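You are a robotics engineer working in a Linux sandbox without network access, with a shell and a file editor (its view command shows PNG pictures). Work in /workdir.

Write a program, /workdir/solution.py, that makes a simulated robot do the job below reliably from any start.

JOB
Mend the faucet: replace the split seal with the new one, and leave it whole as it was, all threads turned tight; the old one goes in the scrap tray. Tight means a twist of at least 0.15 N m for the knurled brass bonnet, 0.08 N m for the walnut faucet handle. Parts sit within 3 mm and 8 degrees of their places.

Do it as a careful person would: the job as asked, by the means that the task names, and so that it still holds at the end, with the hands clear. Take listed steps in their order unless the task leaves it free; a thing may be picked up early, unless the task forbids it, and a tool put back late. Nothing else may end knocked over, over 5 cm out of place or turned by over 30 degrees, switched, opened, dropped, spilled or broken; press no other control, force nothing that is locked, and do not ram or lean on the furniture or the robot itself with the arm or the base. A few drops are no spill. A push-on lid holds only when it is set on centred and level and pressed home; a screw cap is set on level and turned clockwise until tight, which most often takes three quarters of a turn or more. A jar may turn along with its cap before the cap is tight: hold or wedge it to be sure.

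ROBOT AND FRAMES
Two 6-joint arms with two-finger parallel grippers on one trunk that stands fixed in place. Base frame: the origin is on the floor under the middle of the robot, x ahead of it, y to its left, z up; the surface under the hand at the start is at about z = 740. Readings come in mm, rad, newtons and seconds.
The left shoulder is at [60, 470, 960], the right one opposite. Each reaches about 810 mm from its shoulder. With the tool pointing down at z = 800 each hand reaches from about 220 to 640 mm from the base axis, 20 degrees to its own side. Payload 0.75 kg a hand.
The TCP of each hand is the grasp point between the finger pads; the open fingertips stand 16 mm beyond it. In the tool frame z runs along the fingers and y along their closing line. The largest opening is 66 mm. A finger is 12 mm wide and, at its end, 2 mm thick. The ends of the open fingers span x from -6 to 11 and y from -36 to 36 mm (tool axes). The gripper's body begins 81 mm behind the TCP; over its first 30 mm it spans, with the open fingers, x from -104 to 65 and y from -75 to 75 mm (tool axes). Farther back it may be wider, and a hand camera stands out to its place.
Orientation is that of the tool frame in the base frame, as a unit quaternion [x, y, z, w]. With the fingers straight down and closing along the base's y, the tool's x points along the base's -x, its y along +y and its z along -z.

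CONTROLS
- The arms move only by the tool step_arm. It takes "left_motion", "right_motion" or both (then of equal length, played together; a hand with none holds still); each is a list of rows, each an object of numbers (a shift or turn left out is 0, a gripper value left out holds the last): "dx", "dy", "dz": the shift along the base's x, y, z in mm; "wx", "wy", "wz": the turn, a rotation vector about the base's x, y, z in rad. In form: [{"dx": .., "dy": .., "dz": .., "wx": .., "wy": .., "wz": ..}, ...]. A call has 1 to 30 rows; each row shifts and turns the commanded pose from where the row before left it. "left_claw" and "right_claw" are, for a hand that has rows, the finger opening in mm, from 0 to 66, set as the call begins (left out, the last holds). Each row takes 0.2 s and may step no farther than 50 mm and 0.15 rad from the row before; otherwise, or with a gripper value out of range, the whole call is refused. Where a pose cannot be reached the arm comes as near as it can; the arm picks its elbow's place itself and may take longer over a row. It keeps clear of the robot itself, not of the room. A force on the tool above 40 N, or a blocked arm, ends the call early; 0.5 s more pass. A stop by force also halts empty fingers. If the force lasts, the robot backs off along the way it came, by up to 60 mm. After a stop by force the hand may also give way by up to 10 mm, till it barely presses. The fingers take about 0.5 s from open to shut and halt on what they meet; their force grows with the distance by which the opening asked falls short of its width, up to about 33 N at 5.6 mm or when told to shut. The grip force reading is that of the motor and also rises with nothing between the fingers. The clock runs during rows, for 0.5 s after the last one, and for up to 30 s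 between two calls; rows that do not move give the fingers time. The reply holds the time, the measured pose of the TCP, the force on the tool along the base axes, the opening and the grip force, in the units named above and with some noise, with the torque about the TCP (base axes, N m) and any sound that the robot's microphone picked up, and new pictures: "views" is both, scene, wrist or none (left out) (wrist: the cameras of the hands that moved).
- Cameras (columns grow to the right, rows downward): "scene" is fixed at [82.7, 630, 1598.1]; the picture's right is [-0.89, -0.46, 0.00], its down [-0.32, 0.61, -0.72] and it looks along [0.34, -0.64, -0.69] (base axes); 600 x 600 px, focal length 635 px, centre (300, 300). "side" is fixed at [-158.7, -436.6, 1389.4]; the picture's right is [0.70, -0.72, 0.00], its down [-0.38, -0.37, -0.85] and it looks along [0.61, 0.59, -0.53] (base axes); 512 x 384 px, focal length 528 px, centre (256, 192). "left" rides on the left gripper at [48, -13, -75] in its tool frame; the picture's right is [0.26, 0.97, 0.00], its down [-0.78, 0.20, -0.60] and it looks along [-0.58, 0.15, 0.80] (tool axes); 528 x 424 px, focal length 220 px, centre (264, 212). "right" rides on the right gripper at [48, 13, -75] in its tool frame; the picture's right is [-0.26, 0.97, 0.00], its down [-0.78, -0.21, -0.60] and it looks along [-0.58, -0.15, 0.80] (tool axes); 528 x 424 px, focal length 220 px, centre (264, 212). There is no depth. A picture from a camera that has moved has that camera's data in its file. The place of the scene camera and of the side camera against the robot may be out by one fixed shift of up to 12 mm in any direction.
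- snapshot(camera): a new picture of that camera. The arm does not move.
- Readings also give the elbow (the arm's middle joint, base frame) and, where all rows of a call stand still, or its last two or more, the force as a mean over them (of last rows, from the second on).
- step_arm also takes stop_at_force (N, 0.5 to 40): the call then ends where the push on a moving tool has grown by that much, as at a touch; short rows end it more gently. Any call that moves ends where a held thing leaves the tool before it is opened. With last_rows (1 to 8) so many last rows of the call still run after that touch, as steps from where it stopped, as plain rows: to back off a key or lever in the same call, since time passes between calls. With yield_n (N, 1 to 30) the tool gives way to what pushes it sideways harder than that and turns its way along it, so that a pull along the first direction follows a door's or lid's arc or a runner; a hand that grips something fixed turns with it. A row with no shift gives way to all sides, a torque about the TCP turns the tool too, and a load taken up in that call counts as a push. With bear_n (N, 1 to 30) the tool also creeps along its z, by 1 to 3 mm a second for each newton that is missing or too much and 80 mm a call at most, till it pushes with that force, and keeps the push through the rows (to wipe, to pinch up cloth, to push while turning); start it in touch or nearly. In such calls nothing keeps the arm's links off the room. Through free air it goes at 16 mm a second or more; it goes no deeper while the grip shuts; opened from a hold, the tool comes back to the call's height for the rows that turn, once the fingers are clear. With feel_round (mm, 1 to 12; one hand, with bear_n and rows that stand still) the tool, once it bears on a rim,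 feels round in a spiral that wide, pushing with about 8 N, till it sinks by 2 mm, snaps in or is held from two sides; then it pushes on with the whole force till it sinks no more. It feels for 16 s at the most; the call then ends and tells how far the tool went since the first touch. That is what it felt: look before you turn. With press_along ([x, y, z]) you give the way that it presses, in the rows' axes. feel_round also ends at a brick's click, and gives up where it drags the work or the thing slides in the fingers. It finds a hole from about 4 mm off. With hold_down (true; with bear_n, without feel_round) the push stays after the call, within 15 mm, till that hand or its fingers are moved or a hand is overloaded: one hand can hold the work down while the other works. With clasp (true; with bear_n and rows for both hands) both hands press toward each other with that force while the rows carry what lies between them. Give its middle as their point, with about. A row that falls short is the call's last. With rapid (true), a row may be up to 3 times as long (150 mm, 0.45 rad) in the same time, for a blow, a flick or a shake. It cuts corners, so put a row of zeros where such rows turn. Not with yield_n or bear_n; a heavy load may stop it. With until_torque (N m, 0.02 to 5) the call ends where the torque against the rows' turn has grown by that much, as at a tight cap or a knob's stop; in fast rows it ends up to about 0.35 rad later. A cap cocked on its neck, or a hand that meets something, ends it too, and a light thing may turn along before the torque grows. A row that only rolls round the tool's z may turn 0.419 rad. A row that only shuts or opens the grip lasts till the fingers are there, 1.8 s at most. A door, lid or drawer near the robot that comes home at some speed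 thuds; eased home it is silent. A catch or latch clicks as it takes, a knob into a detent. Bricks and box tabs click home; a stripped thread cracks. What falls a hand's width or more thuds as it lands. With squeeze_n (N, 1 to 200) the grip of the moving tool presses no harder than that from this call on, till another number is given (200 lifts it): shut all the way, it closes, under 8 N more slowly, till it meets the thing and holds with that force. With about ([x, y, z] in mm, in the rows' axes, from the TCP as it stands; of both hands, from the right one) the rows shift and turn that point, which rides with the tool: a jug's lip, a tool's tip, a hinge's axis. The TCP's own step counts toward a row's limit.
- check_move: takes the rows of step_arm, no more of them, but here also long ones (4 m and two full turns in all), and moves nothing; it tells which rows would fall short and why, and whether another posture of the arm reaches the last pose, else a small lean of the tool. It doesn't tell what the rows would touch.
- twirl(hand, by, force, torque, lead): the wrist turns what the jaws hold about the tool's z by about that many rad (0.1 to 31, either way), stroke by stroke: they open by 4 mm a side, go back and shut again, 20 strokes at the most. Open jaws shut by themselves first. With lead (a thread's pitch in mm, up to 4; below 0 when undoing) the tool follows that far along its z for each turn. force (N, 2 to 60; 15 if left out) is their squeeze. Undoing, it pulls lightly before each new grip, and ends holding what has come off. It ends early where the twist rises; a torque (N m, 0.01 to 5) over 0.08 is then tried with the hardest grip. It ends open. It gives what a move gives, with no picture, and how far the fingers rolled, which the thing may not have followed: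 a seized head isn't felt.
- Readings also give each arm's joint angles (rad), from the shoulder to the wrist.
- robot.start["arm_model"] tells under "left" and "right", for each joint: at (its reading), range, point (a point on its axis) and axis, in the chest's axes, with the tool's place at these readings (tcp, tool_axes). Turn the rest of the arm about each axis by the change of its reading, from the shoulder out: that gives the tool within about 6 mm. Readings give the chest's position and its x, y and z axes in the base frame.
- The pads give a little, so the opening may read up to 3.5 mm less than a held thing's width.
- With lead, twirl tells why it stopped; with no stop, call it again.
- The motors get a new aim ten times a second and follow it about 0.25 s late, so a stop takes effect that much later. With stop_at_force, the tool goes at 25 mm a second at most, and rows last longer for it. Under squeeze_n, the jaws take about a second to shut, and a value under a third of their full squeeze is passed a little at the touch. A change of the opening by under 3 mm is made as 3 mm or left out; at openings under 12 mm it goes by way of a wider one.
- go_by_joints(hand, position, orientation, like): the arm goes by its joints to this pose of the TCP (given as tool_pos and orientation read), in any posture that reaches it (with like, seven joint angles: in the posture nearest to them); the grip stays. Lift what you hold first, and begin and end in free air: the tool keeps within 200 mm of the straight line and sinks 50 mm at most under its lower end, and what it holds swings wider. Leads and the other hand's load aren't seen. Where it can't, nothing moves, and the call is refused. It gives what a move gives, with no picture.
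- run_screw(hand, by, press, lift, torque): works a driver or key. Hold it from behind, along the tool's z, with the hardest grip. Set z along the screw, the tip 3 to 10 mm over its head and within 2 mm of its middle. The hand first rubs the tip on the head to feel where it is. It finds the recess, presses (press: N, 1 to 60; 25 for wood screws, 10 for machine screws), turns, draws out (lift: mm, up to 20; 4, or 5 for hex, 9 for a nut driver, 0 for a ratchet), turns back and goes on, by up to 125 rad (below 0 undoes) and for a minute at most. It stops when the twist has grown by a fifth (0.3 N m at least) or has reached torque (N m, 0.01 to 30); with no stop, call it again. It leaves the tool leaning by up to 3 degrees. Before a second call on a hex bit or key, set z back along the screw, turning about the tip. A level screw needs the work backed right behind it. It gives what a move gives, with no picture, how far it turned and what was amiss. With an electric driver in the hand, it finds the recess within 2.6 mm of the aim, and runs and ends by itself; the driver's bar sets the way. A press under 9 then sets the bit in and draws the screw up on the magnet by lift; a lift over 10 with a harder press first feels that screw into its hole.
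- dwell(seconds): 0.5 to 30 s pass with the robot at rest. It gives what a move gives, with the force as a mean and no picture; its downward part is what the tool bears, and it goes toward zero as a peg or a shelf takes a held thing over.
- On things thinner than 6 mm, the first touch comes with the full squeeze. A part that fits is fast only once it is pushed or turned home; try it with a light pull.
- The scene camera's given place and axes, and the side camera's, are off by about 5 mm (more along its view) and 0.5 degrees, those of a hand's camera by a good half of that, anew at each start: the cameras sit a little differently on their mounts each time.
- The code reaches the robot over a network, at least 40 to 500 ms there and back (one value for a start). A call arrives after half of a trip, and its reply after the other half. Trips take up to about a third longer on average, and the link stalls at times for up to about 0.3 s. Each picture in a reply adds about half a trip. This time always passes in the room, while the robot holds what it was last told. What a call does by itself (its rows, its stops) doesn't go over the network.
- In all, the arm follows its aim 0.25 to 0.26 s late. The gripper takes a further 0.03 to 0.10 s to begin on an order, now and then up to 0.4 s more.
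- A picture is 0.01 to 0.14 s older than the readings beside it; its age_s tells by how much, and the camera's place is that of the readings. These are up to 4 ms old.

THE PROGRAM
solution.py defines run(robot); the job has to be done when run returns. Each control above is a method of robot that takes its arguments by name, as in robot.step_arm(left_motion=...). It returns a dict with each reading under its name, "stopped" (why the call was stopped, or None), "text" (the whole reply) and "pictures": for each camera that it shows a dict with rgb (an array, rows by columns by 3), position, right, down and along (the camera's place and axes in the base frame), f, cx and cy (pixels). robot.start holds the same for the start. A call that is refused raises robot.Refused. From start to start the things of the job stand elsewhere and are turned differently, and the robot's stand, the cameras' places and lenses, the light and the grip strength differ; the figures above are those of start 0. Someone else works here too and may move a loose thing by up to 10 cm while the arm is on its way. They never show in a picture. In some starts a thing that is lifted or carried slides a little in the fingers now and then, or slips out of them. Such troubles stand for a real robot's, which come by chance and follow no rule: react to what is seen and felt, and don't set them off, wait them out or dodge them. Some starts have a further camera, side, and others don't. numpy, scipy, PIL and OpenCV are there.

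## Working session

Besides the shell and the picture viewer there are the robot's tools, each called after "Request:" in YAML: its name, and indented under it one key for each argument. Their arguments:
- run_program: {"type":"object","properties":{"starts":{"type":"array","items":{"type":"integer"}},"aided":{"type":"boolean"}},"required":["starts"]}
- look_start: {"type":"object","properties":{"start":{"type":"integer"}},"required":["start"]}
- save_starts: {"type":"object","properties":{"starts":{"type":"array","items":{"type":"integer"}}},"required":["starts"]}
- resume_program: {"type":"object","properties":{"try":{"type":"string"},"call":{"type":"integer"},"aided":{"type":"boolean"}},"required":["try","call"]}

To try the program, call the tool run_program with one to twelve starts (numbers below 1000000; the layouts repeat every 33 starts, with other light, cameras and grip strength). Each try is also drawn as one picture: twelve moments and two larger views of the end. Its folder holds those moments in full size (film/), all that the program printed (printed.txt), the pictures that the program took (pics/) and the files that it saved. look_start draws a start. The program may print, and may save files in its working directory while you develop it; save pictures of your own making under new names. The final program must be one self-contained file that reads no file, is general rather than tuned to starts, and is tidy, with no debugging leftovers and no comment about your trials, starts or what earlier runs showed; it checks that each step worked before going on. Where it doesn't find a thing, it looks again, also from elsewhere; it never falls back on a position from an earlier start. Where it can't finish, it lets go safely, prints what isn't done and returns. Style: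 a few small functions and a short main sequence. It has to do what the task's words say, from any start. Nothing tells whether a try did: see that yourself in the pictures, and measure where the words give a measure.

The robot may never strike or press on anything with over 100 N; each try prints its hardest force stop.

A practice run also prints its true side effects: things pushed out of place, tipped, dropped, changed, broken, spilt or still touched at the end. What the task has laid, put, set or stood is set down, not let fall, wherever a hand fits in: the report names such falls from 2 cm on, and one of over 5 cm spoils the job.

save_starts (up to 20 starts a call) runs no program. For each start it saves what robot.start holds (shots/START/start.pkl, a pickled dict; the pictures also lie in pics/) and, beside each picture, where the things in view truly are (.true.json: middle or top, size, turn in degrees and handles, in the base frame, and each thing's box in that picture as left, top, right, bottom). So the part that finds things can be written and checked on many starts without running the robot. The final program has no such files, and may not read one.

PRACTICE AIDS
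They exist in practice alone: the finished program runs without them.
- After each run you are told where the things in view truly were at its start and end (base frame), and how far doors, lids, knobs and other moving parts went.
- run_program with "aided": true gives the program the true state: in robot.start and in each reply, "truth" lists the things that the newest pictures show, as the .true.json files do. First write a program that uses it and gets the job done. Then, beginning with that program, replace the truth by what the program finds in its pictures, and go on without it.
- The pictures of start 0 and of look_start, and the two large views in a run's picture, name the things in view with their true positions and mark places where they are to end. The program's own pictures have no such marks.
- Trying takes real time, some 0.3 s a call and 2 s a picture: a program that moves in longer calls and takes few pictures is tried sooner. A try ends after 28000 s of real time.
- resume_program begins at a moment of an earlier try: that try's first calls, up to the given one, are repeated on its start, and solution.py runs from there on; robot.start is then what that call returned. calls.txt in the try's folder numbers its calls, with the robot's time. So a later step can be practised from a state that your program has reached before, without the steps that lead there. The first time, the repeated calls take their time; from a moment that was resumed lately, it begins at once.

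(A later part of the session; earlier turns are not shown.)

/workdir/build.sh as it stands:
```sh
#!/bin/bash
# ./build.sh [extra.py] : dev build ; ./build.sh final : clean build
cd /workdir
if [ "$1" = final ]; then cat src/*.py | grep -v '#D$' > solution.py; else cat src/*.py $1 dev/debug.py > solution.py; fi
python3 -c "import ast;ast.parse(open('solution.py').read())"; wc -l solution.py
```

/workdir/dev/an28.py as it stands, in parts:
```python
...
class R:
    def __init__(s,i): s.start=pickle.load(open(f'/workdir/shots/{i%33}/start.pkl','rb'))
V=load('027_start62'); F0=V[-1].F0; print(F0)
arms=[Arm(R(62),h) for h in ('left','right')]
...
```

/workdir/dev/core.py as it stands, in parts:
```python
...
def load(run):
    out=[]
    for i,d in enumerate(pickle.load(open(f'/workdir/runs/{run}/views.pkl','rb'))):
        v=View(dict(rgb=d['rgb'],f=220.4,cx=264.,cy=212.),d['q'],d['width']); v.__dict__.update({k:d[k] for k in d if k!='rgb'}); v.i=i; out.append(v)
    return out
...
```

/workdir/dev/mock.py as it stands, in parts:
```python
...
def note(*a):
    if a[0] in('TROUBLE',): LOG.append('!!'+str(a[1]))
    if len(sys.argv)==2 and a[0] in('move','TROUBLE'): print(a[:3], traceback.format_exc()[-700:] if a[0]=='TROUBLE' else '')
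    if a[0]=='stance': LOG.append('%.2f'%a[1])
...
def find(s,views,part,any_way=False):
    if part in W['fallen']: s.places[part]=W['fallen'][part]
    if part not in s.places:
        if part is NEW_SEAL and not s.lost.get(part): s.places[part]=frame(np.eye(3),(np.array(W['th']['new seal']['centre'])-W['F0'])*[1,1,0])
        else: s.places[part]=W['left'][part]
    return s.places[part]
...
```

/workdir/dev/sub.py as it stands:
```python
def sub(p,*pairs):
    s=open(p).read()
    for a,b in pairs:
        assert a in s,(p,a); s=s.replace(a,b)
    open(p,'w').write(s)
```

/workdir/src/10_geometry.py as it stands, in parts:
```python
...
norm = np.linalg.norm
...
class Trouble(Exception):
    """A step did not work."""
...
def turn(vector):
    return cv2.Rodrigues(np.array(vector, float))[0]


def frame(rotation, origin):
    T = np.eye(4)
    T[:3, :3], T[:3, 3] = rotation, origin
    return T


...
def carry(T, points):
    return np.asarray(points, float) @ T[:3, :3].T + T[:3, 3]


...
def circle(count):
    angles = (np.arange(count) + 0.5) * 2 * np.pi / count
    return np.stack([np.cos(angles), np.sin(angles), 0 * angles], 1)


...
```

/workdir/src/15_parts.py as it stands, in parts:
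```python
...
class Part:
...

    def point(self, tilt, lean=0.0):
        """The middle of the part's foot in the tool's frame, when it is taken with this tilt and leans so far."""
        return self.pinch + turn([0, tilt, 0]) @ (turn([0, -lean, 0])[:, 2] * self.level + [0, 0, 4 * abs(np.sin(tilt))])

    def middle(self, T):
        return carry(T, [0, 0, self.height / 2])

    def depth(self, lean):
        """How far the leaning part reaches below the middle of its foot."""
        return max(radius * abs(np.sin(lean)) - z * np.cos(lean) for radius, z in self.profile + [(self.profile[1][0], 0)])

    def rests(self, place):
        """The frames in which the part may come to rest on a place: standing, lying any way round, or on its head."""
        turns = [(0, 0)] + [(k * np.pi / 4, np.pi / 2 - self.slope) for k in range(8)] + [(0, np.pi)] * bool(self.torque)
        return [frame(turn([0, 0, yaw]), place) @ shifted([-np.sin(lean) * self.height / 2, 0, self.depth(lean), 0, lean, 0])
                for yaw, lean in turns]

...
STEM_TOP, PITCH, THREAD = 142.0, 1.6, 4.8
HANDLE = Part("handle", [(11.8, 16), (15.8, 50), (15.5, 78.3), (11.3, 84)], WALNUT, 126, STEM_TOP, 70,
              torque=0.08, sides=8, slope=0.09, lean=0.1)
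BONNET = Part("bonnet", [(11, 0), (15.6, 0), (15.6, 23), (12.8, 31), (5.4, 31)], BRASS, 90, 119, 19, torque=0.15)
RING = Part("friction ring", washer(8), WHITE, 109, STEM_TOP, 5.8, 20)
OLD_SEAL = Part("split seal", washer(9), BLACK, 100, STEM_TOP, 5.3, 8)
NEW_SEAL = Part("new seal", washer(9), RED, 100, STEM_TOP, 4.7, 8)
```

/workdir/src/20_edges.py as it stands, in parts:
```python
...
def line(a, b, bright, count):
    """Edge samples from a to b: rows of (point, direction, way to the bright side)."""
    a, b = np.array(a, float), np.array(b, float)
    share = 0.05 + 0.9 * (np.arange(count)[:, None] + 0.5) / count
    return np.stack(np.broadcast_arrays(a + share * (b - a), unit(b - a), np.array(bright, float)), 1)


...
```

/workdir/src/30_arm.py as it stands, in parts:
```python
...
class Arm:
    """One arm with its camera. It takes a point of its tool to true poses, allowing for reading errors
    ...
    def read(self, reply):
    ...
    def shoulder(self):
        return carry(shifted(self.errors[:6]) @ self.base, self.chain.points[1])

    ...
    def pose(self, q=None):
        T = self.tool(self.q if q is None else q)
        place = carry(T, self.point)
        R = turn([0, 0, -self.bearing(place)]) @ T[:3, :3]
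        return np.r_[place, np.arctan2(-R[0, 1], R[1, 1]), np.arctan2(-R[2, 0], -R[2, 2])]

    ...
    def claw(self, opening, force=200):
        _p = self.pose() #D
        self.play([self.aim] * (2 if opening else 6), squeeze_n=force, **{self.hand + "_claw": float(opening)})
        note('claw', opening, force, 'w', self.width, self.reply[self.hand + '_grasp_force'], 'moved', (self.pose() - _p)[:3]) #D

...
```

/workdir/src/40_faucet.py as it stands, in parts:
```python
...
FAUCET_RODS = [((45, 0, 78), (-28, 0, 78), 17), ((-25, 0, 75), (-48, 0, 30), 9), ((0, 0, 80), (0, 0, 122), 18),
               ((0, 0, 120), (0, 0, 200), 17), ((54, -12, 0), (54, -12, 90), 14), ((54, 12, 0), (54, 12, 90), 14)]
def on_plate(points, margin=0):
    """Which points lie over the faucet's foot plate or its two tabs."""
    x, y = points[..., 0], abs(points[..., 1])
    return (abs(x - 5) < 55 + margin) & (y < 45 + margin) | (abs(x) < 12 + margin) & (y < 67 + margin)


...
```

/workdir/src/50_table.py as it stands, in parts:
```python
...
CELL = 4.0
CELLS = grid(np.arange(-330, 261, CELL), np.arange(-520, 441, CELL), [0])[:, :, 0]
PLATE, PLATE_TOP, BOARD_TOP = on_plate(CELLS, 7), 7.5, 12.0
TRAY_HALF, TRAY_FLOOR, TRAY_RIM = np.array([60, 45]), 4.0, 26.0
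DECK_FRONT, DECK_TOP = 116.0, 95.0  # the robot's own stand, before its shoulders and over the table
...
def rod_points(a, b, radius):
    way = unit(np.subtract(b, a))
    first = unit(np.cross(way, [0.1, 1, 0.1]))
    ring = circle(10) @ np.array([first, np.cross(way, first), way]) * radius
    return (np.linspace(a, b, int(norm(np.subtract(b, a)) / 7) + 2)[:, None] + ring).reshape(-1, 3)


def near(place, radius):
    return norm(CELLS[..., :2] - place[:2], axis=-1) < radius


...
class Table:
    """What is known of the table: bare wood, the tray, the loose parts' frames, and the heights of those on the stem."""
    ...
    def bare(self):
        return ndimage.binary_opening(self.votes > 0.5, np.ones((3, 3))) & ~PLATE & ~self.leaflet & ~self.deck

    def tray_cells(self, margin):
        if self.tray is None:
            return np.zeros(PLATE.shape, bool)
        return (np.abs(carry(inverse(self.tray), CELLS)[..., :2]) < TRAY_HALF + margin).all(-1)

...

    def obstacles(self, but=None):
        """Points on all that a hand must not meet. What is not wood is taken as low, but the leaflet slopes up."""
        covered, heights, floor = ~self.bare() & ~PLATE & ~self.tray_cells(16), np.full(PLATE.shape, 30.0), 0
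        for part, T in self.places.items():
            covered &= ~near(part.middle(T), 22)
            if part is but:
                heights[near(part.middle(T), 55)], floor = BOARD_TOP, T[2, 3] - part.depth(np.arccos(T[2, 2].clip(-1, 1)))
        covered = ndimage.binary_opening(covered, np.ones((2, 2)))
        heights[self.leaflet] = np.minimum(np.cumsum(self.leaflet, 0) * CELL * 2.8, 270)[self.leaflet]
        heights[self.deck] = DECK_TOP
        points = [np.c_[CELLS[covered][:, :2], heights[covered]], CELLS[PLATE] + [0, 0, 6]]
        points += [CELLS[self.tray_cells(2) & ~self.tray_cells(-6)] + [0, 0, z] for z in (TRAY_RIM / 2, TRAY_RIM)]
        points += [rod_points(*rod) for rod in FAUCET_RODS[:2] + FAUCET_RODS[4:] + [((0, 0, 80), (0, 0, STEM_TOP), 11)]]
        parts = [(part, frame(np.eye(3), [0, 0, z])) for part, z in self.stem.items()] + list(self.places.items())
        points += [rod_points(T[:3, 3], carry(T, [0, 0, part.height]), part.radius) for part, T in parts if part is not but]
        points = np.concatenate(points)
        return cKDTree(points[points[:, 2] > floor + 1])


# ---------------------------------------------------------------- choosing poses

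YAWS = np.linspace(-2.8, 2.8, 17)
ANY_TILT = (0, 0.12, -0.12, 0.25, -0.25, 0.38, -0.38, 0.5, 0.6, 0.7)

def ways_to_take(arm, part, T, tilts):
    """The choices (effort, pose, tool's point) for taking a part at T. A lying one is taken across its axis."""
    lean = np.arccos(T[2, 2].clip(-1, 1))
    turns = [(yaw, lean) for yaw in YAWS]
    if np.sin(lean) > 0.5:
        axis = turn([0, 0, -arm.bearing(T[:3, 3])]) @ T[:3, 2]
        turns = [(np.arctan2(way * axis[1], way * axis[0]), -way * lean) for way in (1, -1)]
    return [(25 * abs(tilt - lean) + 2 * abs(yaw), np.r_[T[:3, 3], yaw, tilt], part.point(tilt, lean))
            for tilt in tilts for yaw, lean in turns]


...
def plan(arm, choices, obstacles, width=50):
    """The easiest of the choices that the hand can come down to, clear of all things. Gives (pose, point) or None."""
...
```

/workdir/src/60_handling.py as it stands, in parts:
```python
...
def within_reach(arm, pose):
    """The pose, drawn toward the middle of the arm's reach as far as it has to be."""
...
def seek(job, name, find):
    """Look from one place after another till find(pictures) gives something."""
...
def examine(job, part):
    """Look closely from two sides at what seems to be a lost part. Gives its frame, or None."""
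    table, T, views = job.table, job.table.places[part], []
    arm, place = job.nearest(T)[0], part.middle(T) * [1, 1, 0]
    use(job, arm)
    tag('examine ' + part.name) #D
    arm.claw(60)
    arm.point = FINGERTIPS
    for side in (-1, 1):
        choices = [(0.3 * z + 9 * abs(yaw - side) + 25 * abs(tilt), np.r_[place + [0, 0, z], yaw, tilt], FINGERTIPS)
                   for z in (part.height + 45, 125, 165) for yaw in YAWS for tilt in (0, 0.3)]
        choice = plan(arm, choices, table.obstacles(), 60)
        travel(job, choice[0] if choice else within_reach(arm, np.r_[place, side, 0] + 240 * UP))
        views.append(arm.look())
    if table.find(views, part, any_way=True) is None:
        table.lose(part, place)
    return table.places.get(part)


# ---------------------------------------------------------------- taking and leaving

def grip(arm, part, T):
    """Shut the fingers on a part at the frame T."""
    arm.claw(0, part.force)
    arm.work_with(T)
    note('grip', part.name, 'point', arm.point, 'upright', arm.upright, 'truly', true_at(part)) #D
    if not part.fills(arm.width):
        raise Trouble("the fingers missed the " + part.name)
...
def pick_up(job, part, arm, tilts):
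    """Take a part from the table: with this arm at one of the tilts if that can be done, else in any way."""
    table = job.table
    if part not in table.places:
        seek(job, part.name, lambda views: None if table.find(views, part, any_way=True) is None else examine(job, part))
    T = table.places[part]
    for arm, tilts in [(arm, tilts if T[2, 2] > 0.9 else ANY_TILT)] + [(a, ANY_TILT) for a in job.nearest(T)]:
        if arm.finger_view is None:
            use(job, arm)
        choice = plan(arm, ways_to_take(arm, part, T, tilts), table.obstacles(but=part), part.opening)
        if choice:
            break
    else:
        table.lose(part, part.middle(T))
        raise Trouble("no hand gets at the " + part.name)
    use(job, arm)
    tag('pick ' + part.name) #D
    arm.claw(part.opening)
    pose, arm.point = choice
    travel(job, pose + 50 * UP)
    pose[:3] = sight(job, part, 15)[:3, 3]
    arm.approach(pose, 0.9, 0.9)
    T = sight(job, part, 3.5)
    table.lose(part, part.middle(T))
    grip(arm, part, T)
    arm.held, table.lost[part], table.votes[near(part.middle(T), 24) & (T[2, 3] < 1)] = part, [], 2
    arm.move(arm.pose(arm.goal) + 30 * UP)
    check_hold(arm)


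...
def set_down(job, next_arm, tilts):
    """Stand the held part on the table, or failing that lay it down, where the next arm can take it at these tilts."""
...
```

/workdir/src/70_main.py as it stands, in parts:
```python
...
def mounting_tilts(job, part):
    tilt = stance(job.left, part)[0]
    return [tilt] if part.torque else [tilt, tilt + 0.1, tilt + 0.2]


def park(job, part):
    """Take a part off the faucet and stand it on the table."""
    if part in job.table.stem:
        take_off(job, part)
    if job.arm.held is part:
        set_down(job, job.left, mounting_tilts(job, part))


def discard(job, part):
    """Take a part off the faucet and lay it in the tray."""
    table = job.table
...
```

```bash
cd /workdir; python3 - <<'E'
import sys; sys.path.insert(0,'dev')
from sub import sub
s=open('src/50_table.py').read()
a=s.index('    def obstacles(self'); b=s.index('# ---------------------------------------------------------------- choosing poses')
s=s[:a]+'''    def obstacles(self, but=None):
        """Points on all that a hand must not meet, but for the part that it is to take.

        What is not wood is taken as low. Close to that part it may be the part itself, and is only shunned.
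        """
        covered, heights, floor = ~self.bare() & ~PLATE & ~self.tray_cells(16), np.full(PLATE.shape, 30.0), 0
        for part, T in self.places.items():
            covered &= ~near(part.middle(T), 22)
            if part is but:
                floor = T[2, 3] - part.depth(np.arccos(T[2, 2].clip(-1, 1)))
                heights[near(part.middle(T), 50 + 0.3 * part.height)] = floor - 6
        covered = ndimage.binary_opening(covered, np.ones((2, 2)))
        heights[self.leaflet] = np.minimum(np.cumsum(self.leaflet, 0) * CELL * 2.8, 270)[self.leaflet]
        heights[self.deck] = DECK_TOP
        points = [CELLS[self.tray_cells(2) & ~self.tray_cells(-6)] + [0, 0, z] for z in (TRAY_RIM / 2, TRAY_RIM)]
        points += [rod_points(*rod) for rod in FAUCET_RODS[:2] + FAUCET_RODS[4:] + [((0, 0, 80), (0, 0, STEM_TOP), 11)]]
        parts = [(part, frame(np.eye(3), [0, 0, z])) for part, z in self.stem.items()] + list(self.places.items())
        points += [rod_points(T[:3, 3], carry(T, [0, 0, part.height]), part.radius) for part, T in parts if part is not but]
        points = np.concatenate(points + [CELLS[PLATE] + [0, 0, 6]])
        return cKDTree(np.r_[points[points[:, 2] > floor + 1], np.c_[CELLS[covered][:, :2], heights[covered]]])


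'''+s[b:]
open('src/50_table.py','w').write(s)
E
cat > dev/an29.py <<'E'
# Monte Carlo: can a fallen part be taken?
from core import *
import core
class R:
    def __init__(s,i): s.start=pickle.load(open(f'/workdir/shots/{i%33}/start.pkl','rb'))
part={'h':HANDLE,'b':BONNET,'r':RING}[sys.argv[1]]; rnd=np.random.default_rng(0); ims=[]
for run in ['027_start62','027_start40','027_start44','027_start45','027_start41','027_start53']:
    V=load(run); F0=V[-1].F0; arms=[Arm(R(int(run[9:])),h) for h in ('left','right')]
    for a in arms: a.base=frame(np.eye(3),-F0)
    t=Table([v for v in V if v.tag=='survey' and v.hand=='left'],arms[0].shoulder()); del t.stem[HANDLE]
    im=cv2.resize(np.uint8(t.bare()*120+PLATE*60)[...,None].repeat(3,2),None,fx=4,fy=4,interpolation=0); n=[0,0]
    for k in range(70):
        c=np.r_[rnd.normal(size=2)*65+[-45,15],0]
        if part.torque and (c[0]<-F0[0]+176+part.radius or t.leaflet[near(c,30)].any()): continue
        T=part.rests(c+[0,0,7.5*on_plate(c)])[rnd.integers(1,9) if part.torque else 0]; T=frame(np.eye(3),c)@frame(turn([0,0,rnd.uniform(-.4,.4)]),0)@frame(np.eye(3),-c)@T
        pts=rod_points(T[:3,3],carry(T,[0,0,part.height]),part.radius)
        if ((pts[:,0]>40)&(pts[:,0]<68)&(abs(pts[:,1])<26)).any() or (pts[:,0]<-F0[0]+176).any(): continue
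        t.places={part:T}; ob=t.obstacles(but=part)
        ok=any(plan(a,ways_to_take(a,part,T,ANY_TILT),ob,part.opening) for a in arms); n[ok]+=1
        p=[(int(q[1]+520),int(q[0]+330)) for q in carry(T,[[0,0,0],[0,0,part.height]])]
        col=(0,255,0) if ok else (0,0,255); cv2.line(im,p[0],p[1],col,1); cv2.circle(im,p[1],3,col,-1)
    print(run,n); ims.append(im[100:500,300:740][::-1,::-1])
cv2.imwrite('v/a%s.png'%sys.argv[1],np.vstack([np.hstack(ims[:3]),np.hstack(ims[3:])]))
E
(python3 dev/an29.py h >/tmp/a.txt &) ; python3 dev/an29.py b;  python3 dev/an29.py r; cat /tmp/a.txt
```

```text
027_start62 [36, 25]
027_start40 [33, 31]
027_start44 [42, 25]
027_start45 [39, 25]
027_start41 [37, 27]
027_start53 [32, 32]
027_start62 [25, 39]
027_start40 [20, 46]
027_start44 [25, 45]
027_start45 [28, 38]
027_start41 [27, 40]
027_start53 [33, 35]
027_start62 [32, 26]
027_start40 [20, 37]
027_start44 [29, 31]
027_start45 [35, 25]
027_start41 [33, 29]
027_start53 [26, 35]
```

View /workdir/v/ah.png

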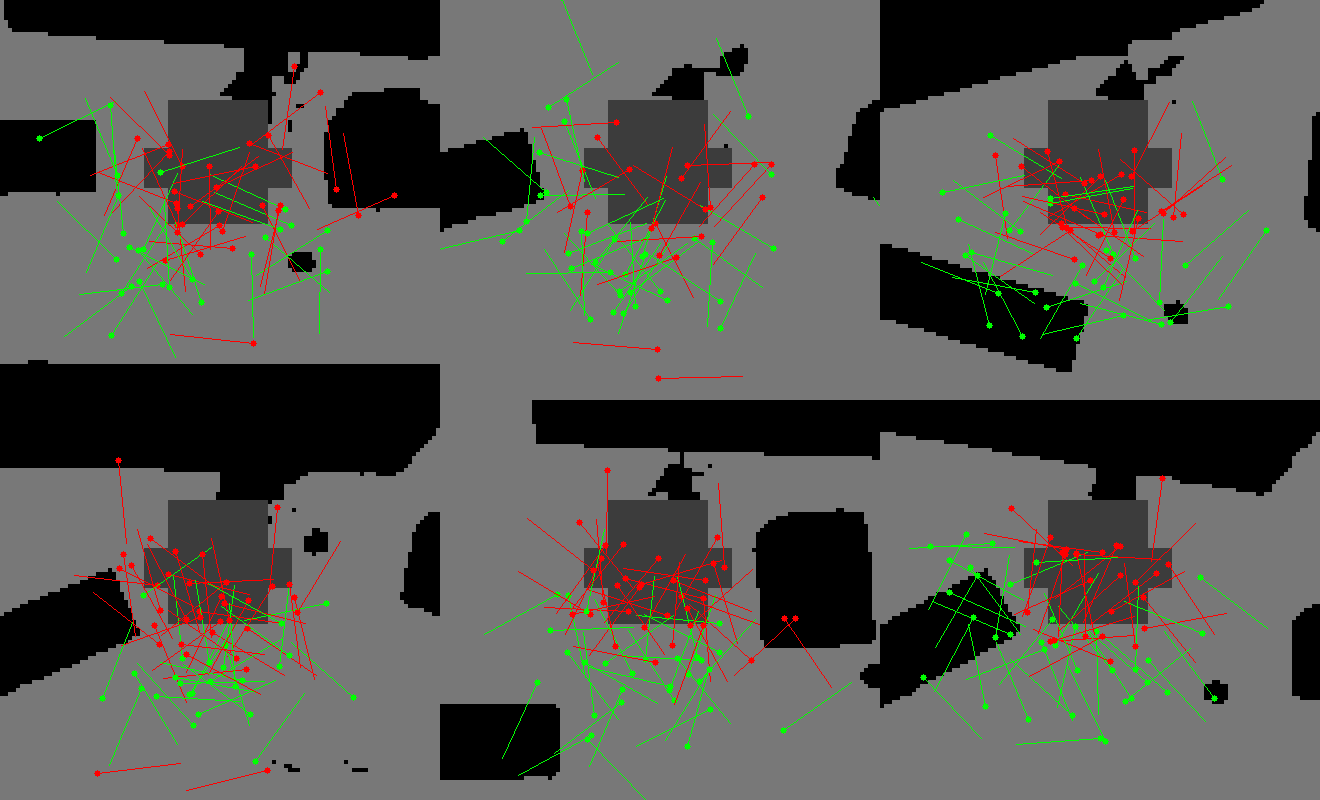

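View /workdir/v/ar.png

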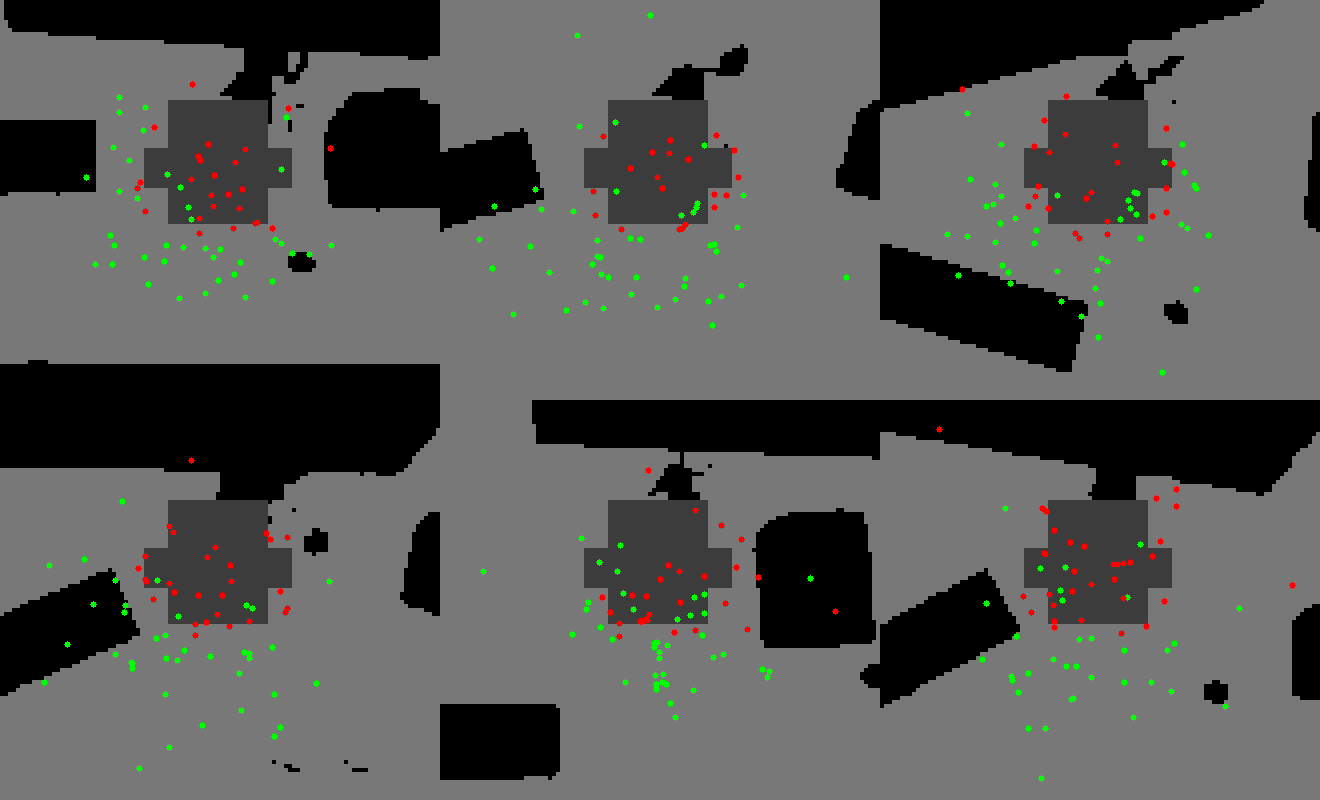

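```bash
cd /workdir; grep -h DROPPED runs/026_*/notes.txt | sed 's/  */ /g' | sort -k3,3; grep -h -A1 "STOP.*left the tool" runs/02[3-7]_*/notes.txt | sed 's/the commanded.*one//; s/| time.*//; s/the left arm was stopped//; s/  */ /g' | cut -c1-150
```

```text
179 DROPPED bonnet from [-43.2 21.2] to [-34. 794. -7.] tilt 90
184 DROPPED bonnet from [-26.6 43.5] to [-27. 71. -4.] tilt 90
190 DROPPED bonnet from [-1.5 96. ] to [ 57. 163. -2.] tilt 90
200 DROPPED bonnet from [-52.3 0. ] to [-216. 21. -2.] tilt 90
295 DROPPED bonnet from [-51.6 0. ] to [ 471. -117. -746.] tilt 90
206 DROPPED friction ring from [-112.5 55.3] to [-115. 74. 0.]
216 DROPPED friction ring from [ -1.6 129.8] to [ 0. 130. 0.]
225 DROPPED friction ring from [-79.1 50.9] to [-99. 59. 0.] tilt 180
235 DROPPED friction ring from [-41. 0.] to [-318. 399. -743.] tilt 90 (old)
322 DROPPED friction ring from [-64.8 0. ] to [-72. -2. 0.]
103 DROPPED handle from [-34.1 0. ] to [-126. -153. -9.] tilt 85
158 DROPPED handle from [-40.4 4.3] to [-138. 84. -7.] tilt 85
91 DROPPED handle from [-64. 0.] to [-129. -38. -8.] tilt 85
94 DROPPED handle from [-64.2 -24.8] to [-126. -33. -5.] tilt 85
99 DROPPED handle from [-61.3 0. ] to [-137. 0. -9.] tilt 85
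240 DROPPED split seal from [-40.4 48.2] to [-85. 133. 0.] tilt 180
256 DROPPED split seal from [-36.3 -23.8] to [-40. -29. 8.]
259 DROPPED split seal from [-12.5 68.2] to [-181. 192. 0.]
273 DROPPED split seal from [-76.1 0. ] to [-79. 1. 0.]
378 DROPPED split seal from [-65.1 0. ] to [-68. -5. 8.]
49 STOP stopped in row 2 (left hand): the held thing left the tool; [ 2.5 -1. 165.4 0.8 0. ] 0.00 
49 TROUBLE (stopped in row 2 (left hand): the held thing left the tool; ) truly [ 0. 0. 128.]
--
700 STOP stopped in row 3 (left hand): the held thing left the tool; [ -2.4 131. 29.3 0. 0.4] 0.00 
700 TROUBLE (stopped in row 3 (left hand): the held thing left the tool; ) truly [ 2. 129. 0.]
--
285 STOP stopped in row 2 (left hand): the held thing left the tool; [ -1.5 -0.1 121.9 0.9 0.2] 9.60 
285 TROUBLE (stopped in row 2 (left hand): the held thing left the tool; ) truly [ 0. 0. 95.]
--
295 STOP stopped in row 2 (left hand): the held thing left the tool; [ 0.1 0. 132.2 0.9 0.2] 9.30 
295 TROUBLE (stopped in row 2 (left hand): the held thing left the tool; ) truly [ 0. 0. 95.]
--
178 STOP stopped in row 19 (left hand): the held thing left the tool; [-56.7 75.7 164.1 -0.6 0. ] 0.00 
178 TROUBLE (stopped in row 19 (left hand): the held thing left the tool; ) truly [ 31. 149. 8.] tilt 90
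--
88 STOP stopped in row 2 (left hand): the held thing left the tool; [ -0.8 -0.2 158.8 1.6 -0. ] 0.00 
88 TROUBLE (stopped in row 2 (left hand): the held thing left the tool; )
--
474 STOP stopped in row 4 (left hand): the held thing left the tool; [-90.4 95.3 102.8 1.4 0. ] 0.00 
474 TROUBLE (stopped in row 4 (left hand): the held thing left the tool; ) truly [-112. 111. -6.] tilt 90
--
84 STOP stopped in row 9 (left hand): the held thing left the tool; [-57.7 7.5 160.9 0.8 -0. ] 0.00 
84 TROUBLE (stopped in row 9 (left hand): the held thing left the tool; ) truly [-93. 22. -9.] tilt 85
```

```bash
cd /workdir; python3 - <<'E'
import sys; sys.path.insert(0,'dev')
from sub import sub
sub('src/15_parts.py',
('''    def point(self, tilt, lean=0.0):
        """The middle of the part's foot in the tool's frame, when it is taken with this tilt and leans so far."""
        return self.pinch + turn([0, tilt, 0]) @ (turn([0, -lean, 0])[:, 2] * self.level + [0, 0, 4 * abs(np.sin(tilt))])''',
'''    def point(self, tilt, lean=0.0, lower=0):
        """The middle of the part's foot in the tool's frame, when it is taken with this tilt and leans so far."""
        foot = turn([0, -lean, 0])[:, 2] * (self.level - lower) + [0, 0, 4 * abs(np.sin(tilt))]
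        return self.pinch + turn([0, tilt, 0]) @ foot'''))
sub('src/50_table.py',
('''    turns = [(yaw, lean) for yaw in YAWS]
''','''    turns, lowers = [(yaw, lean) for yaw in YAWS], [0]
'''),
('''for way in (1, -1)]
    return [(25 * abs(tilt - lean) + 2 * abs(yaw), np.r_[T[:3, 3], yaw, tilt], part.point(tilt, lean))
            for tilt in tilts for yaw, lean in turns]''',
'''for way in (1, -1)]
        lowers = np.arange(0, part.level - 15, 15)
    return [(25 * abs(tilt - lean) + 2 * abs(yaw) + 0.3 * lower, np.r_[T[:3, 3], yaw, tilt], part.point(tilt, lean, lower))
            for tilt in tilts for yaw, lean in turns for lower in lowers]'''),
("0.38, -0.38, 0.5, 0.6, 0.7)","0.38, -0.38, 0.5, 0.6, 0.7, -0.5, -0.6)"),
("[CELLS[PLATE] + [0, 0, 6]]","[CELLS[on_plate(CELLS, -2)] + [0, 0, 3]]"),
)
sub('dev/an29.py',("c=np.r_[rnd.normal(size=2)*65+[-45,15],0]","c=turn([0,0,rnd.uniform(1.2,5)])@[rnd.uniform(45,130),0,0]"))
E
(python3 dev/an29.py h >/tmp/a.txt &) ; python3 dev/an29.py b;  python3 dev/an29.py r; sleep 10; cat /tmp/a.txt; python3 -c "
import cv2,numpy as np
cv2.imwrite('v/a.png',np.vstack([cv2.imread('v/a%s.png'%k)[:400] for k in 'hbr']))"
```

```text
027_start62 [32, 38]
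027_start40 [26, 44]
027_start44 [23, 47]
027_start45 [32, 38]
027_start41 [36, 34]
027_start53 [32, 38]
027_start62 [18, 52]
027_start40 [6, 64]
027_start44 [9, 61]
027_start45 [16, 54]
027_start41 [19, 51]
027_start53 [10, 60]
027_start62 [16, 53]
027_start40 [12, 58]
027_start44 [9, 61]
027_start45 [9, 60]
027_start41 [22, 47]
027_start53 [15, 53]
```

View /workdir/v/a.png

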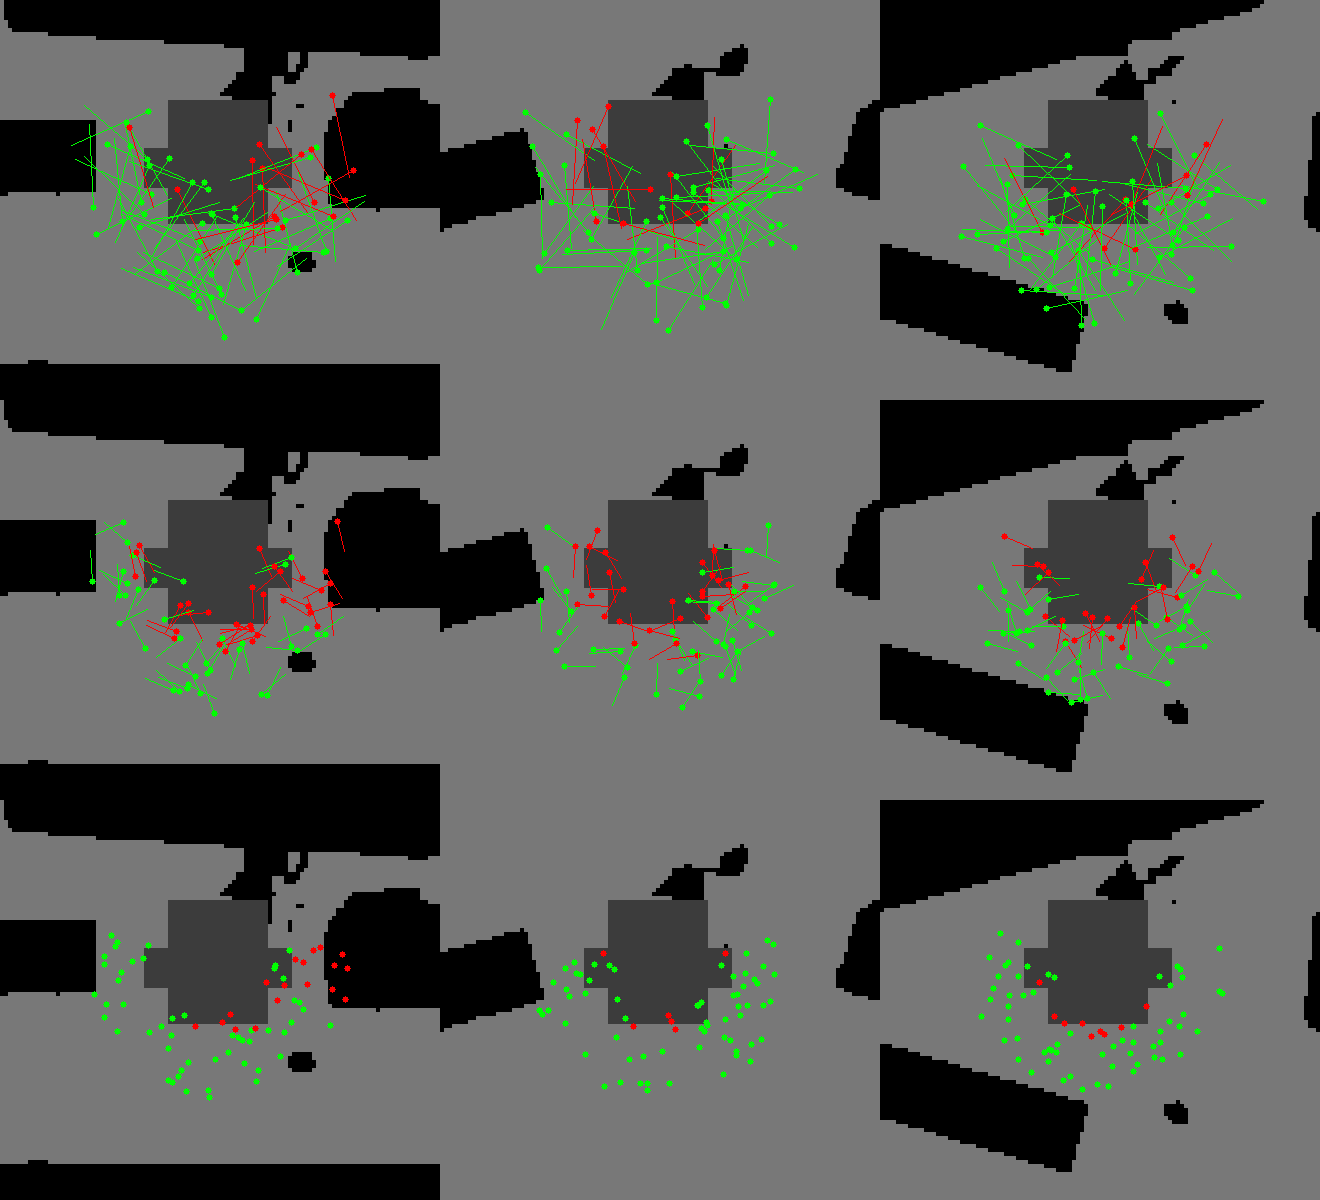

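```bash
cd /workdir; python3 - <<'E'
import sys; sys.path.insert(0,'dev')
from sub import sub
sub('src/60_handling.py',
('''    table = job.table
    if part not in table.places:
        seek(job, part.name, lambda views: None if table.find(views, part, any_way=True) is None else examine(job, part))
    T = table.places[part]
''','''    table, T = job.table, locate(job, part)
'''),
('''    return table.places.get(part)

''','''    return table.places.get(part)


def locate(job, part):
    """The frame of a loose part, which is sought if it is not known."""
    table = job.table
    if part not in table.places:
        seek(job, part.name, lambda views: None if table.find(views, part, any_way=True) is None else examine(job, part))
    return table.places[part]

'''))
sub('src/70_main.py',
('''        set_down(job, job.left, mounting_tilts(job, part))


def discard''','''        set_down(job, job.left, mounting_tilts(job, part))
    locate(job, part)


def discard'''))
E
cat > dev/e12.py <<'E'

# injected slip-outs, to practise the recovery
_travel, _survey, _DROP = travel, survey, {}
def survey(job):
    s = job.left.robot.start
    _DROP['rnd'] = rnd = np.random.default_rng(int(s['pictures']['left']['rgb'].sum()))
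    _DROP['todo'] = {p: int(rnd.integers(2) if p is not HANDLE else 0) for p in (HANDLE, BONNET, RING, OLD_SEAL, NEW_SEAL) if rnd.random() < (0.7 if p.torque else 0.35)}
    _survey(job)
def travel(job, pose):
    arm, todo = job.arm, _DROP.get('todo', {})
    here = arm.pose(arm.goal)
    if arm.held in todo and norm((pose - here)[:2]) > 60:
        todo[arm.held] -= 1
        if todo[arm.held] < 0:
            del todo[arm.held]
            share = _DROP['rnd'].uniform(0.45, 1.0)
            share = share if norm(here[:2]) < norm(pose[:2]) else 1 - share
            mid = here + share * (pose - here); mid[2] = 162 if 0.02 < share < 0.98 else 110
            _travel(job, within_reach(arm, mid))
            arm.claw(arm.held.opening); arm.claw(0)
            note('DROPPED', arm.held.name, 'at', arm.pose())
            raise Trouble('INJECTED drop of the ' + arm.held.name)
    _travel(job, pose)
E
./build.sh dev/e12.py; python3 dev/mock.py 3 12
```

```text
1504 solution.py
3 [370.  60.] 376 6s 
12 [420.  10.] 479 6s 
```

Request:
run_program:
  starts: [62,35,36,39,42,43,46,49]
  aided: true

```text
start 62: the program ran to its end; ended at 548 s after 341 calls; force stops 0; side effects: none; picture: runs/028_start62/film.png
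truly, at the start (base frame, mm): new seal middle [276.0, -20.0, 744.0], turned 171.0 degrees; knurled brass bonnet middle [370.0, 60.0, 845.0], turned -90.0 degrees; walnut faucet handle middle [370.0, 60.0, 908.0], turned -90.0 degrees; scrap top [374.0, -105.0, 744.0], turned -89.0 degrees; scrap tray middle [374.0, -105.0, 753.0], turned -89.0 degrees; peg board middle [375.0, 307.0, 751.0], turned -88.0 degrees; leaflet middle [587.0, 51.0, 873.0], turned -94.0 degrees
truly, at the end (base frame, mm): new seal middle [276.0, -20.0, 744.0], turned 171.0 degrees; white friction ring middle [313.0, 163.0, 750.0], turned -108.0 degrees; knurled brass bonnet middle [278.0, 158.0, 755.0], turned -147.0 degrees; walnut faucet handle middle [251.0, 39.0, 755.0], turned 169.0 degrees; split seal middle [370.0, 60.0, 845.0], turned -90.0 degrees; scrap top [374.0, -105.0, 744.0], turned -89.0 degrees; peg board middle [375.0, 307.0, 751.0], turned -88.0 degrees; scrap tray middle [374.0, -105.0, 753.0], turned -89.0 degrees
Trying again: INJECTED drop of the handle
Trying again: the fingers missed the friction ring
Trying again: the fingers missed the friction ring
Trying again: the fingers missed the friction ring
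Trying again: the fingers missed the friction ring
Trying again: the fingers missed the friction ring
Trying again: the fingers missed the friction ring
Trying again: the fingers missed the friction ring
Trying again: INJECTED drop of the friction ring
Stopped: giving up on the friction ring. Not done: park the friction ring, discard the split seal, mount the new seal, mount the friction ring, mount the bonnet, mount the handle.
cpu 26 s, 42 views

start 35: the program ran to its end; ended at 1034 s after 557 calls; force stops 1, the hardest at 40 N; side effects: none; picture: runs/028_start35/film.png
truly, at the start (base frame, mm): new seal middle [396.0, -77.0, 744.0], turned -167.0 degrees; knurled brass bonnet middle [370.0, 60.0, 845.0], turned -90.0 degrees; walnut faucet handle middle [370.0, 60.0, 908.0], turned -90.0 degrees; scrap top [357.0, -186.0, 744.0], turned -20.0 degrees; scrap tray middle [357.0, -186.0, 753.0], turned -20.0 degrees; peg board middle [318.0, 272.0, 751.0], turned -57.0 degrees; leaflet middle [589.0, 88.0, 873.0], turned -93.0 degrees
truly, at the end (base frame, mm): new seal middle [369.0, 60.0, 845.0], turned -154.0 degrees; white friction ring middle [274.0, 12.0, 750.0], turned 52.0 degrees; knurled brass bonnet middle [281.0, 154.0, 755.0], turned 73.0 degrees; walnut faucet handle middle [256.0, 59.0, 782.0], turned 180.0 degrees; split seal middle [360.0, -195.0, 748.0], turned -53.0 degrees; scrap top [357.0, -186.0, 744.0], turned -20.0 degrees; peg board middle [318.0, 272.0, 751.0], turned -57.0 degrees; scrap tray middle [357.0, -186.0, 753.0], turned -20.0 degrees
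Trying again: INJECTED drop of the new seal
Trying again: INJECTED drop of the friction ring
Trying again: no hand gets at the friction ring
Trying again: no hand gets at the friction ring
Trying again: no hand gets at the friction ring
Trying again: no hand gets at the friction ring
Trying again: the fingers missed the friction ring
Trying again: the right arm was stopped (stopped in row 28 (right hand): the force on the tool passed its limit at 40 N (the readings are from after the stop); the commanded pose is now the measured one)
Trying again: no hand gets at the friction ring
Stopped: giving up on the friction ring. Not done: mount the friction ring, mount the bonnet, mount the handle.
cpu 148 s, 98 views

start 36: the program ran to its end; ended at 1191 s after 589 calls; force stops 0; side effects: kt seal is still touched; picture: runs/028_start36/film.png
truly, at the start (base frame, mm): new seal middle [279.0, -37.0, 744.0], turned -103.0 degrees; knurled brass bonnet middle [370.0, 60.0, 845.0], turned -90.0 degrees; walnut faucet handle middle [370.0, 60.0, 908.0], turned -90.0 degrees; scrap top [371.0, -173.0, 744.0], turned 35.0 degrees; scrap tray middle [371.0, -173.0, 753.0], turned 35.0 degrees; leaflet middle [585.0, 152.0, 873.0], turned -86.0 degrees; peg board middle [328.0, 342.0, 751.0], turned -110.0 degrees
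truly, at the end (base frame, mm): new seal middle [104.0, 20.0, 144.0], turned -82.0 degrees; white friction ring middle [279.0, 156.0, 744.0], turned -133.0 degrees; knurled brass bonnet middle [188.0, 97.0, 755.0], turned -74.0 degrees; walnut faucet handle middle [229.0, 13.0, 755.0], turned 153.0 degrees; split seal middle [378.0, -182.0, 748.0], turned -56.0 degrees; scrap top [372.0, -172.0, 744.0], turned 36.0 degrees; peg board middle [328.0, 342.0, 751.0], turned -110.0 degrees; scrap tray middle [372.0, -172.0, 753.0], turned 36.0 degrees
Trying again: INJECTED drop of the handle
Trying again: INJECTED drop of the bonnet
Trying again: INJECTED drop of the split seal
Trying again: INJECTED drop of the new seal
Trying again: the new seal is nowhere to be seen
Trying again: the new seal is nowhere to be seen
Trying again: the new seal is nowhere to be seen
Trying again: the new seal is nowhere to be seen
Trying again: the new seal is nowhere to be seen
Trying again: the new seal is nowhere to be seen
Trying again: the new seal is nowhere to be seen
Stopped: giving up on the new seal. Not done: mount the new seal, mount the friction ring, mount the bonnet, mount the handle.
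cpu 87 s, 144 views

start 39: the program ran to its end; ended at 1095 s after 456 calls; force stops 0; side effects: kt split was dropped, not set down; picture: runs/028_start39/film.png
truly, at the start (base frame, mm): new seal middle [278.0, -106.0, 744.0], turned -47.0 degrees; knurled brass bonnet middle [370.0, 60.0, 845.0], turned -90.0 degrees; walnut faucet handle middle [370.0, 60.0, 908.0], turned -90.0 degrees; scrap top [385.0, -91.0, 744.0], turned 134.0 degrees; scrap tray middle [385.0, -91.0, 753.0], turned 134.0 degrees; peg board middle [313.0, 290.0, 751.0], turned -118.0 degrees
truly, at the end (base frame, mm): new seal middle [278.0, -106.0, 744.0], turned -47.0 degrees; white friction ring middle [369.0, 150.0, 750.0], turned 5.0 degrees; knurled brass bonnet middle [579.0, 302.0, 756.0], turned 174.0 degrees; walnut faucet handle middle [256.0, 59.0, 782.0], turned -176.0 degrees; split seal middle [316.0, -56.0, 750.0], turned -120.0 degrees; scrap top [385.0, -91.0, 744.0], turned 134.0 degrees; peg board middle [312.0, 290.0, 751.0], turned -118.0 degrees
Trying again: INJECTED drop of the bonnet
Trying again: INJECTED drop of the friction ring
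Trying again: INJECTED drop of the split seal
Trying again: no hand gets at the split seal
Trying again: no hand gets at the split seal
Trying again: no hand gets at the split seal
Trying again: no hand gets at the split seal
Trying again: no hand gets at the split seal
Trying again: the split seal is not where it was
Trying again: no hand gets at the split seal
Stopped: giving up on the split seal. Not done: discard the split seal, mount the new seal, mount the friction ring, mount the bonnet, mount the handle.
cpu 154 s, 81 views

start 42: the program ran to its end; ended at 1017 s after 579 calls; force stops 0; side effects: none; picture: runs/028_start42/film.png
truly, at the start (base frame, mm): new seal middle [348.0, 183.0, 744.0], turned -139.0 degrees; knurled brass bonnet middle [470.0, 210.0, 845.0], turned -90.0 degrees; walnut faucet handle middle [470.0, 210.0, 908.0], turned -90.0 degrees; scrap top [392.0, 63.0, 744.0], turned -96.0 degrees; peg board middle [336.0, 393.0, 751.0], turned -68.0 degrees
truly, at the end (base frame, mm): new seal middle [470.0, 210.0, 845.0], turned -77.0 degrees; knurled brass bonnet middle [470.0, 210.0, 846.0], turned -149.0 degrees; walnut faucet handle middle [470.0, 210.0, 908.0], turned -166.0 degrees; split seal middle [392.0, 58.0, 748.0], turned -65.0 degrees; scrap top [392.0, 63.0, 744.0], turned -96.0 degrees; peg board middle [336.0, 393.0, 751.0], turned -68.0 degrees
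Trying again: INJECTED drop of the friction ring
Trying again: no hand gets at the friction ring
The faucet is mended.
cpu 49 s, 64 views

start 43: the program ran to its end; ended at 845 s after 459 calls; force stops 0; side effects: none; picture: runs/028_start43/film.png
truly, at the start (base frame, mm): new seal middle [223.0, -75.0, 744.0], turned 153.0 degrees; knurled brass bonnet middle [370.0, 60.0, 845.0], turned -90.0 degrees; walnut faucet handle middle [370.0, 60.0, 908.0], turned -90.0 degrees; scrap top [403.0, -183.0, 744.0], turned 106.0 degrees; scrap tray middle [403.0, -183.0, 753.0], turned 106.0 degrees; peg board middle [318.0, 309.0, 751.0], turned -116.0 degrees
truly, at the end (base frame, mm): new seal middle [370.0, 60.0, 845.0], turned -94.0 degrees; white friction ring middle [302.0, 117.0, 750.0], turned 157.0 degrees; knurled brass bonnet middle [369.0, 191.0, 755.0], turned -147.0 degrees; walnut faucet handle middle [255.0, 56.0, 782.0], turned -173.0 degrees; scrap top [403.0, -183.0, 744.0], turned 106.0 degrees; peg board middle [318.0, 309.0, 751.0], turned -116.0 degrees; scrap tray middle [403.0, -183.0, 753.0], turned 106.0 degrees
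Trying again: something is in the way of the left hand
Trying again: INJECTED drop of the friction ring
Trying again: INJECTED drop of the split seal
Trying again: no hand gets at the friction ring
Trying again: no hand gets at the friction ring
Trying again: no hand gets at the friction ring
Trying again: no hand gets at the friction ring
Trying again: no hand gets at the friction ring
Trying again: the fingers missed the friction ring
Trying again: the fingers missed the friction ring
Trying again: no hand gets at the friction ring
Stopped: giving up on the friction ring. Not done: mount the friction ring, mount the bonnet, mount the handle.
cpu 73 s, 75 views

start 46: the program ran to its end; ended at 1222 s after 563 calls; force stops 0; side effects: kt handle is still touched; picture: runs/028_start46/film.png
truly, at the start (base frame, mm): new seal middle [311.0, -34.0, 744.0], turned -20.0 degrees; knurled brass bonnet middle [420.0, 110.0, 845.0], turned -90.0 degrees; walnut faucet handle middle [420.0, 110.0, 908.0], turned -90.0 degrees; scrap top [462.0, -85.0, 744.0], turned -101.0 degrees; scrap tray middle [462.0, -85.0, 753.0], turned -101.0 degrees
truly, at the end (base frame, mm): new seal middle [420.0, 110.0, 845.0], turned -24.0 degrees; knurled brass bonnet middle [420.0, 110.0, 846.0], turned 10.0 degrees; walnut faucet handle middle [262.0, 396.0, 1061.0], turned -148.0 degrees; split seal middle [461.0, -88.0, 748.0], turned -31.0 degrees; scrap top [463.0, -84.0, 744.0], turned -101.0 degrees; peg board middle [423.0, 397.0, 751.0], turned -72.0 degrees
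Trying again: INJECTED drop of the handle
Trying again: the new seal is not where it was
Trying again: the place for the handle has changed
Trying again: the place for the handle has changed
Trying again: the place for the handle has changed
Trying again: the place for the handle has changed
Trying again: the place for the handle has changed
Trying again: the place for the handle has changed
Trying again: the place for the handle has changed
Trying again: the place for the handle has changed
Stopped: giving up on the handle. Not done: mount the handle.
While withdrawing: the place for the handle has changed
cpu 78 s, 77 views

start 49: the program ran to its end; ended at 1282 s after 653 calls; force stops 0; side effects: none; picture: runs/028_start49/film.png
truly, at the start (base frame, mm): new seal middle [458.0, 21.0, 744.0], turned 120.0 degrees; knurled brass bonnet middle [420.0, 110.0, 845.0], turned -90.0 degrees; walnut faucet handle middle [420.0, 110.0, 908.0], turned -90.0 degrees; scrap top [394.0, -97.0, 744.0], turned -93.0 degrees; scrap tray middle [394.0, -97.0, 753.0], turned -93.0 degrees
truly, at the end (base frame, mm): new seal middle [420.0, 110.0, 845.0], turned 91.0 degrees; knurled brass bonnet middle [420.0, 110.0, 846.0], turned -80.0 degrees; walnut faucet handle middle [420.0, 110.0, 908.0], turned 173.0 degrees; split seal middle [394.0, -112.0, 748.0], turned -121.0 degrees; scrap top [395.0, -105.0, 744.0], turned -93.0 degrees; peg board middle [397.0, 339.0, 751.0], turned -108.0 degrees
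Trying again: INJECTED drop of the handle
Trying again: INJECTED drop of the split seal
The faucet is mended.
cpu 44 s, 73 views
```

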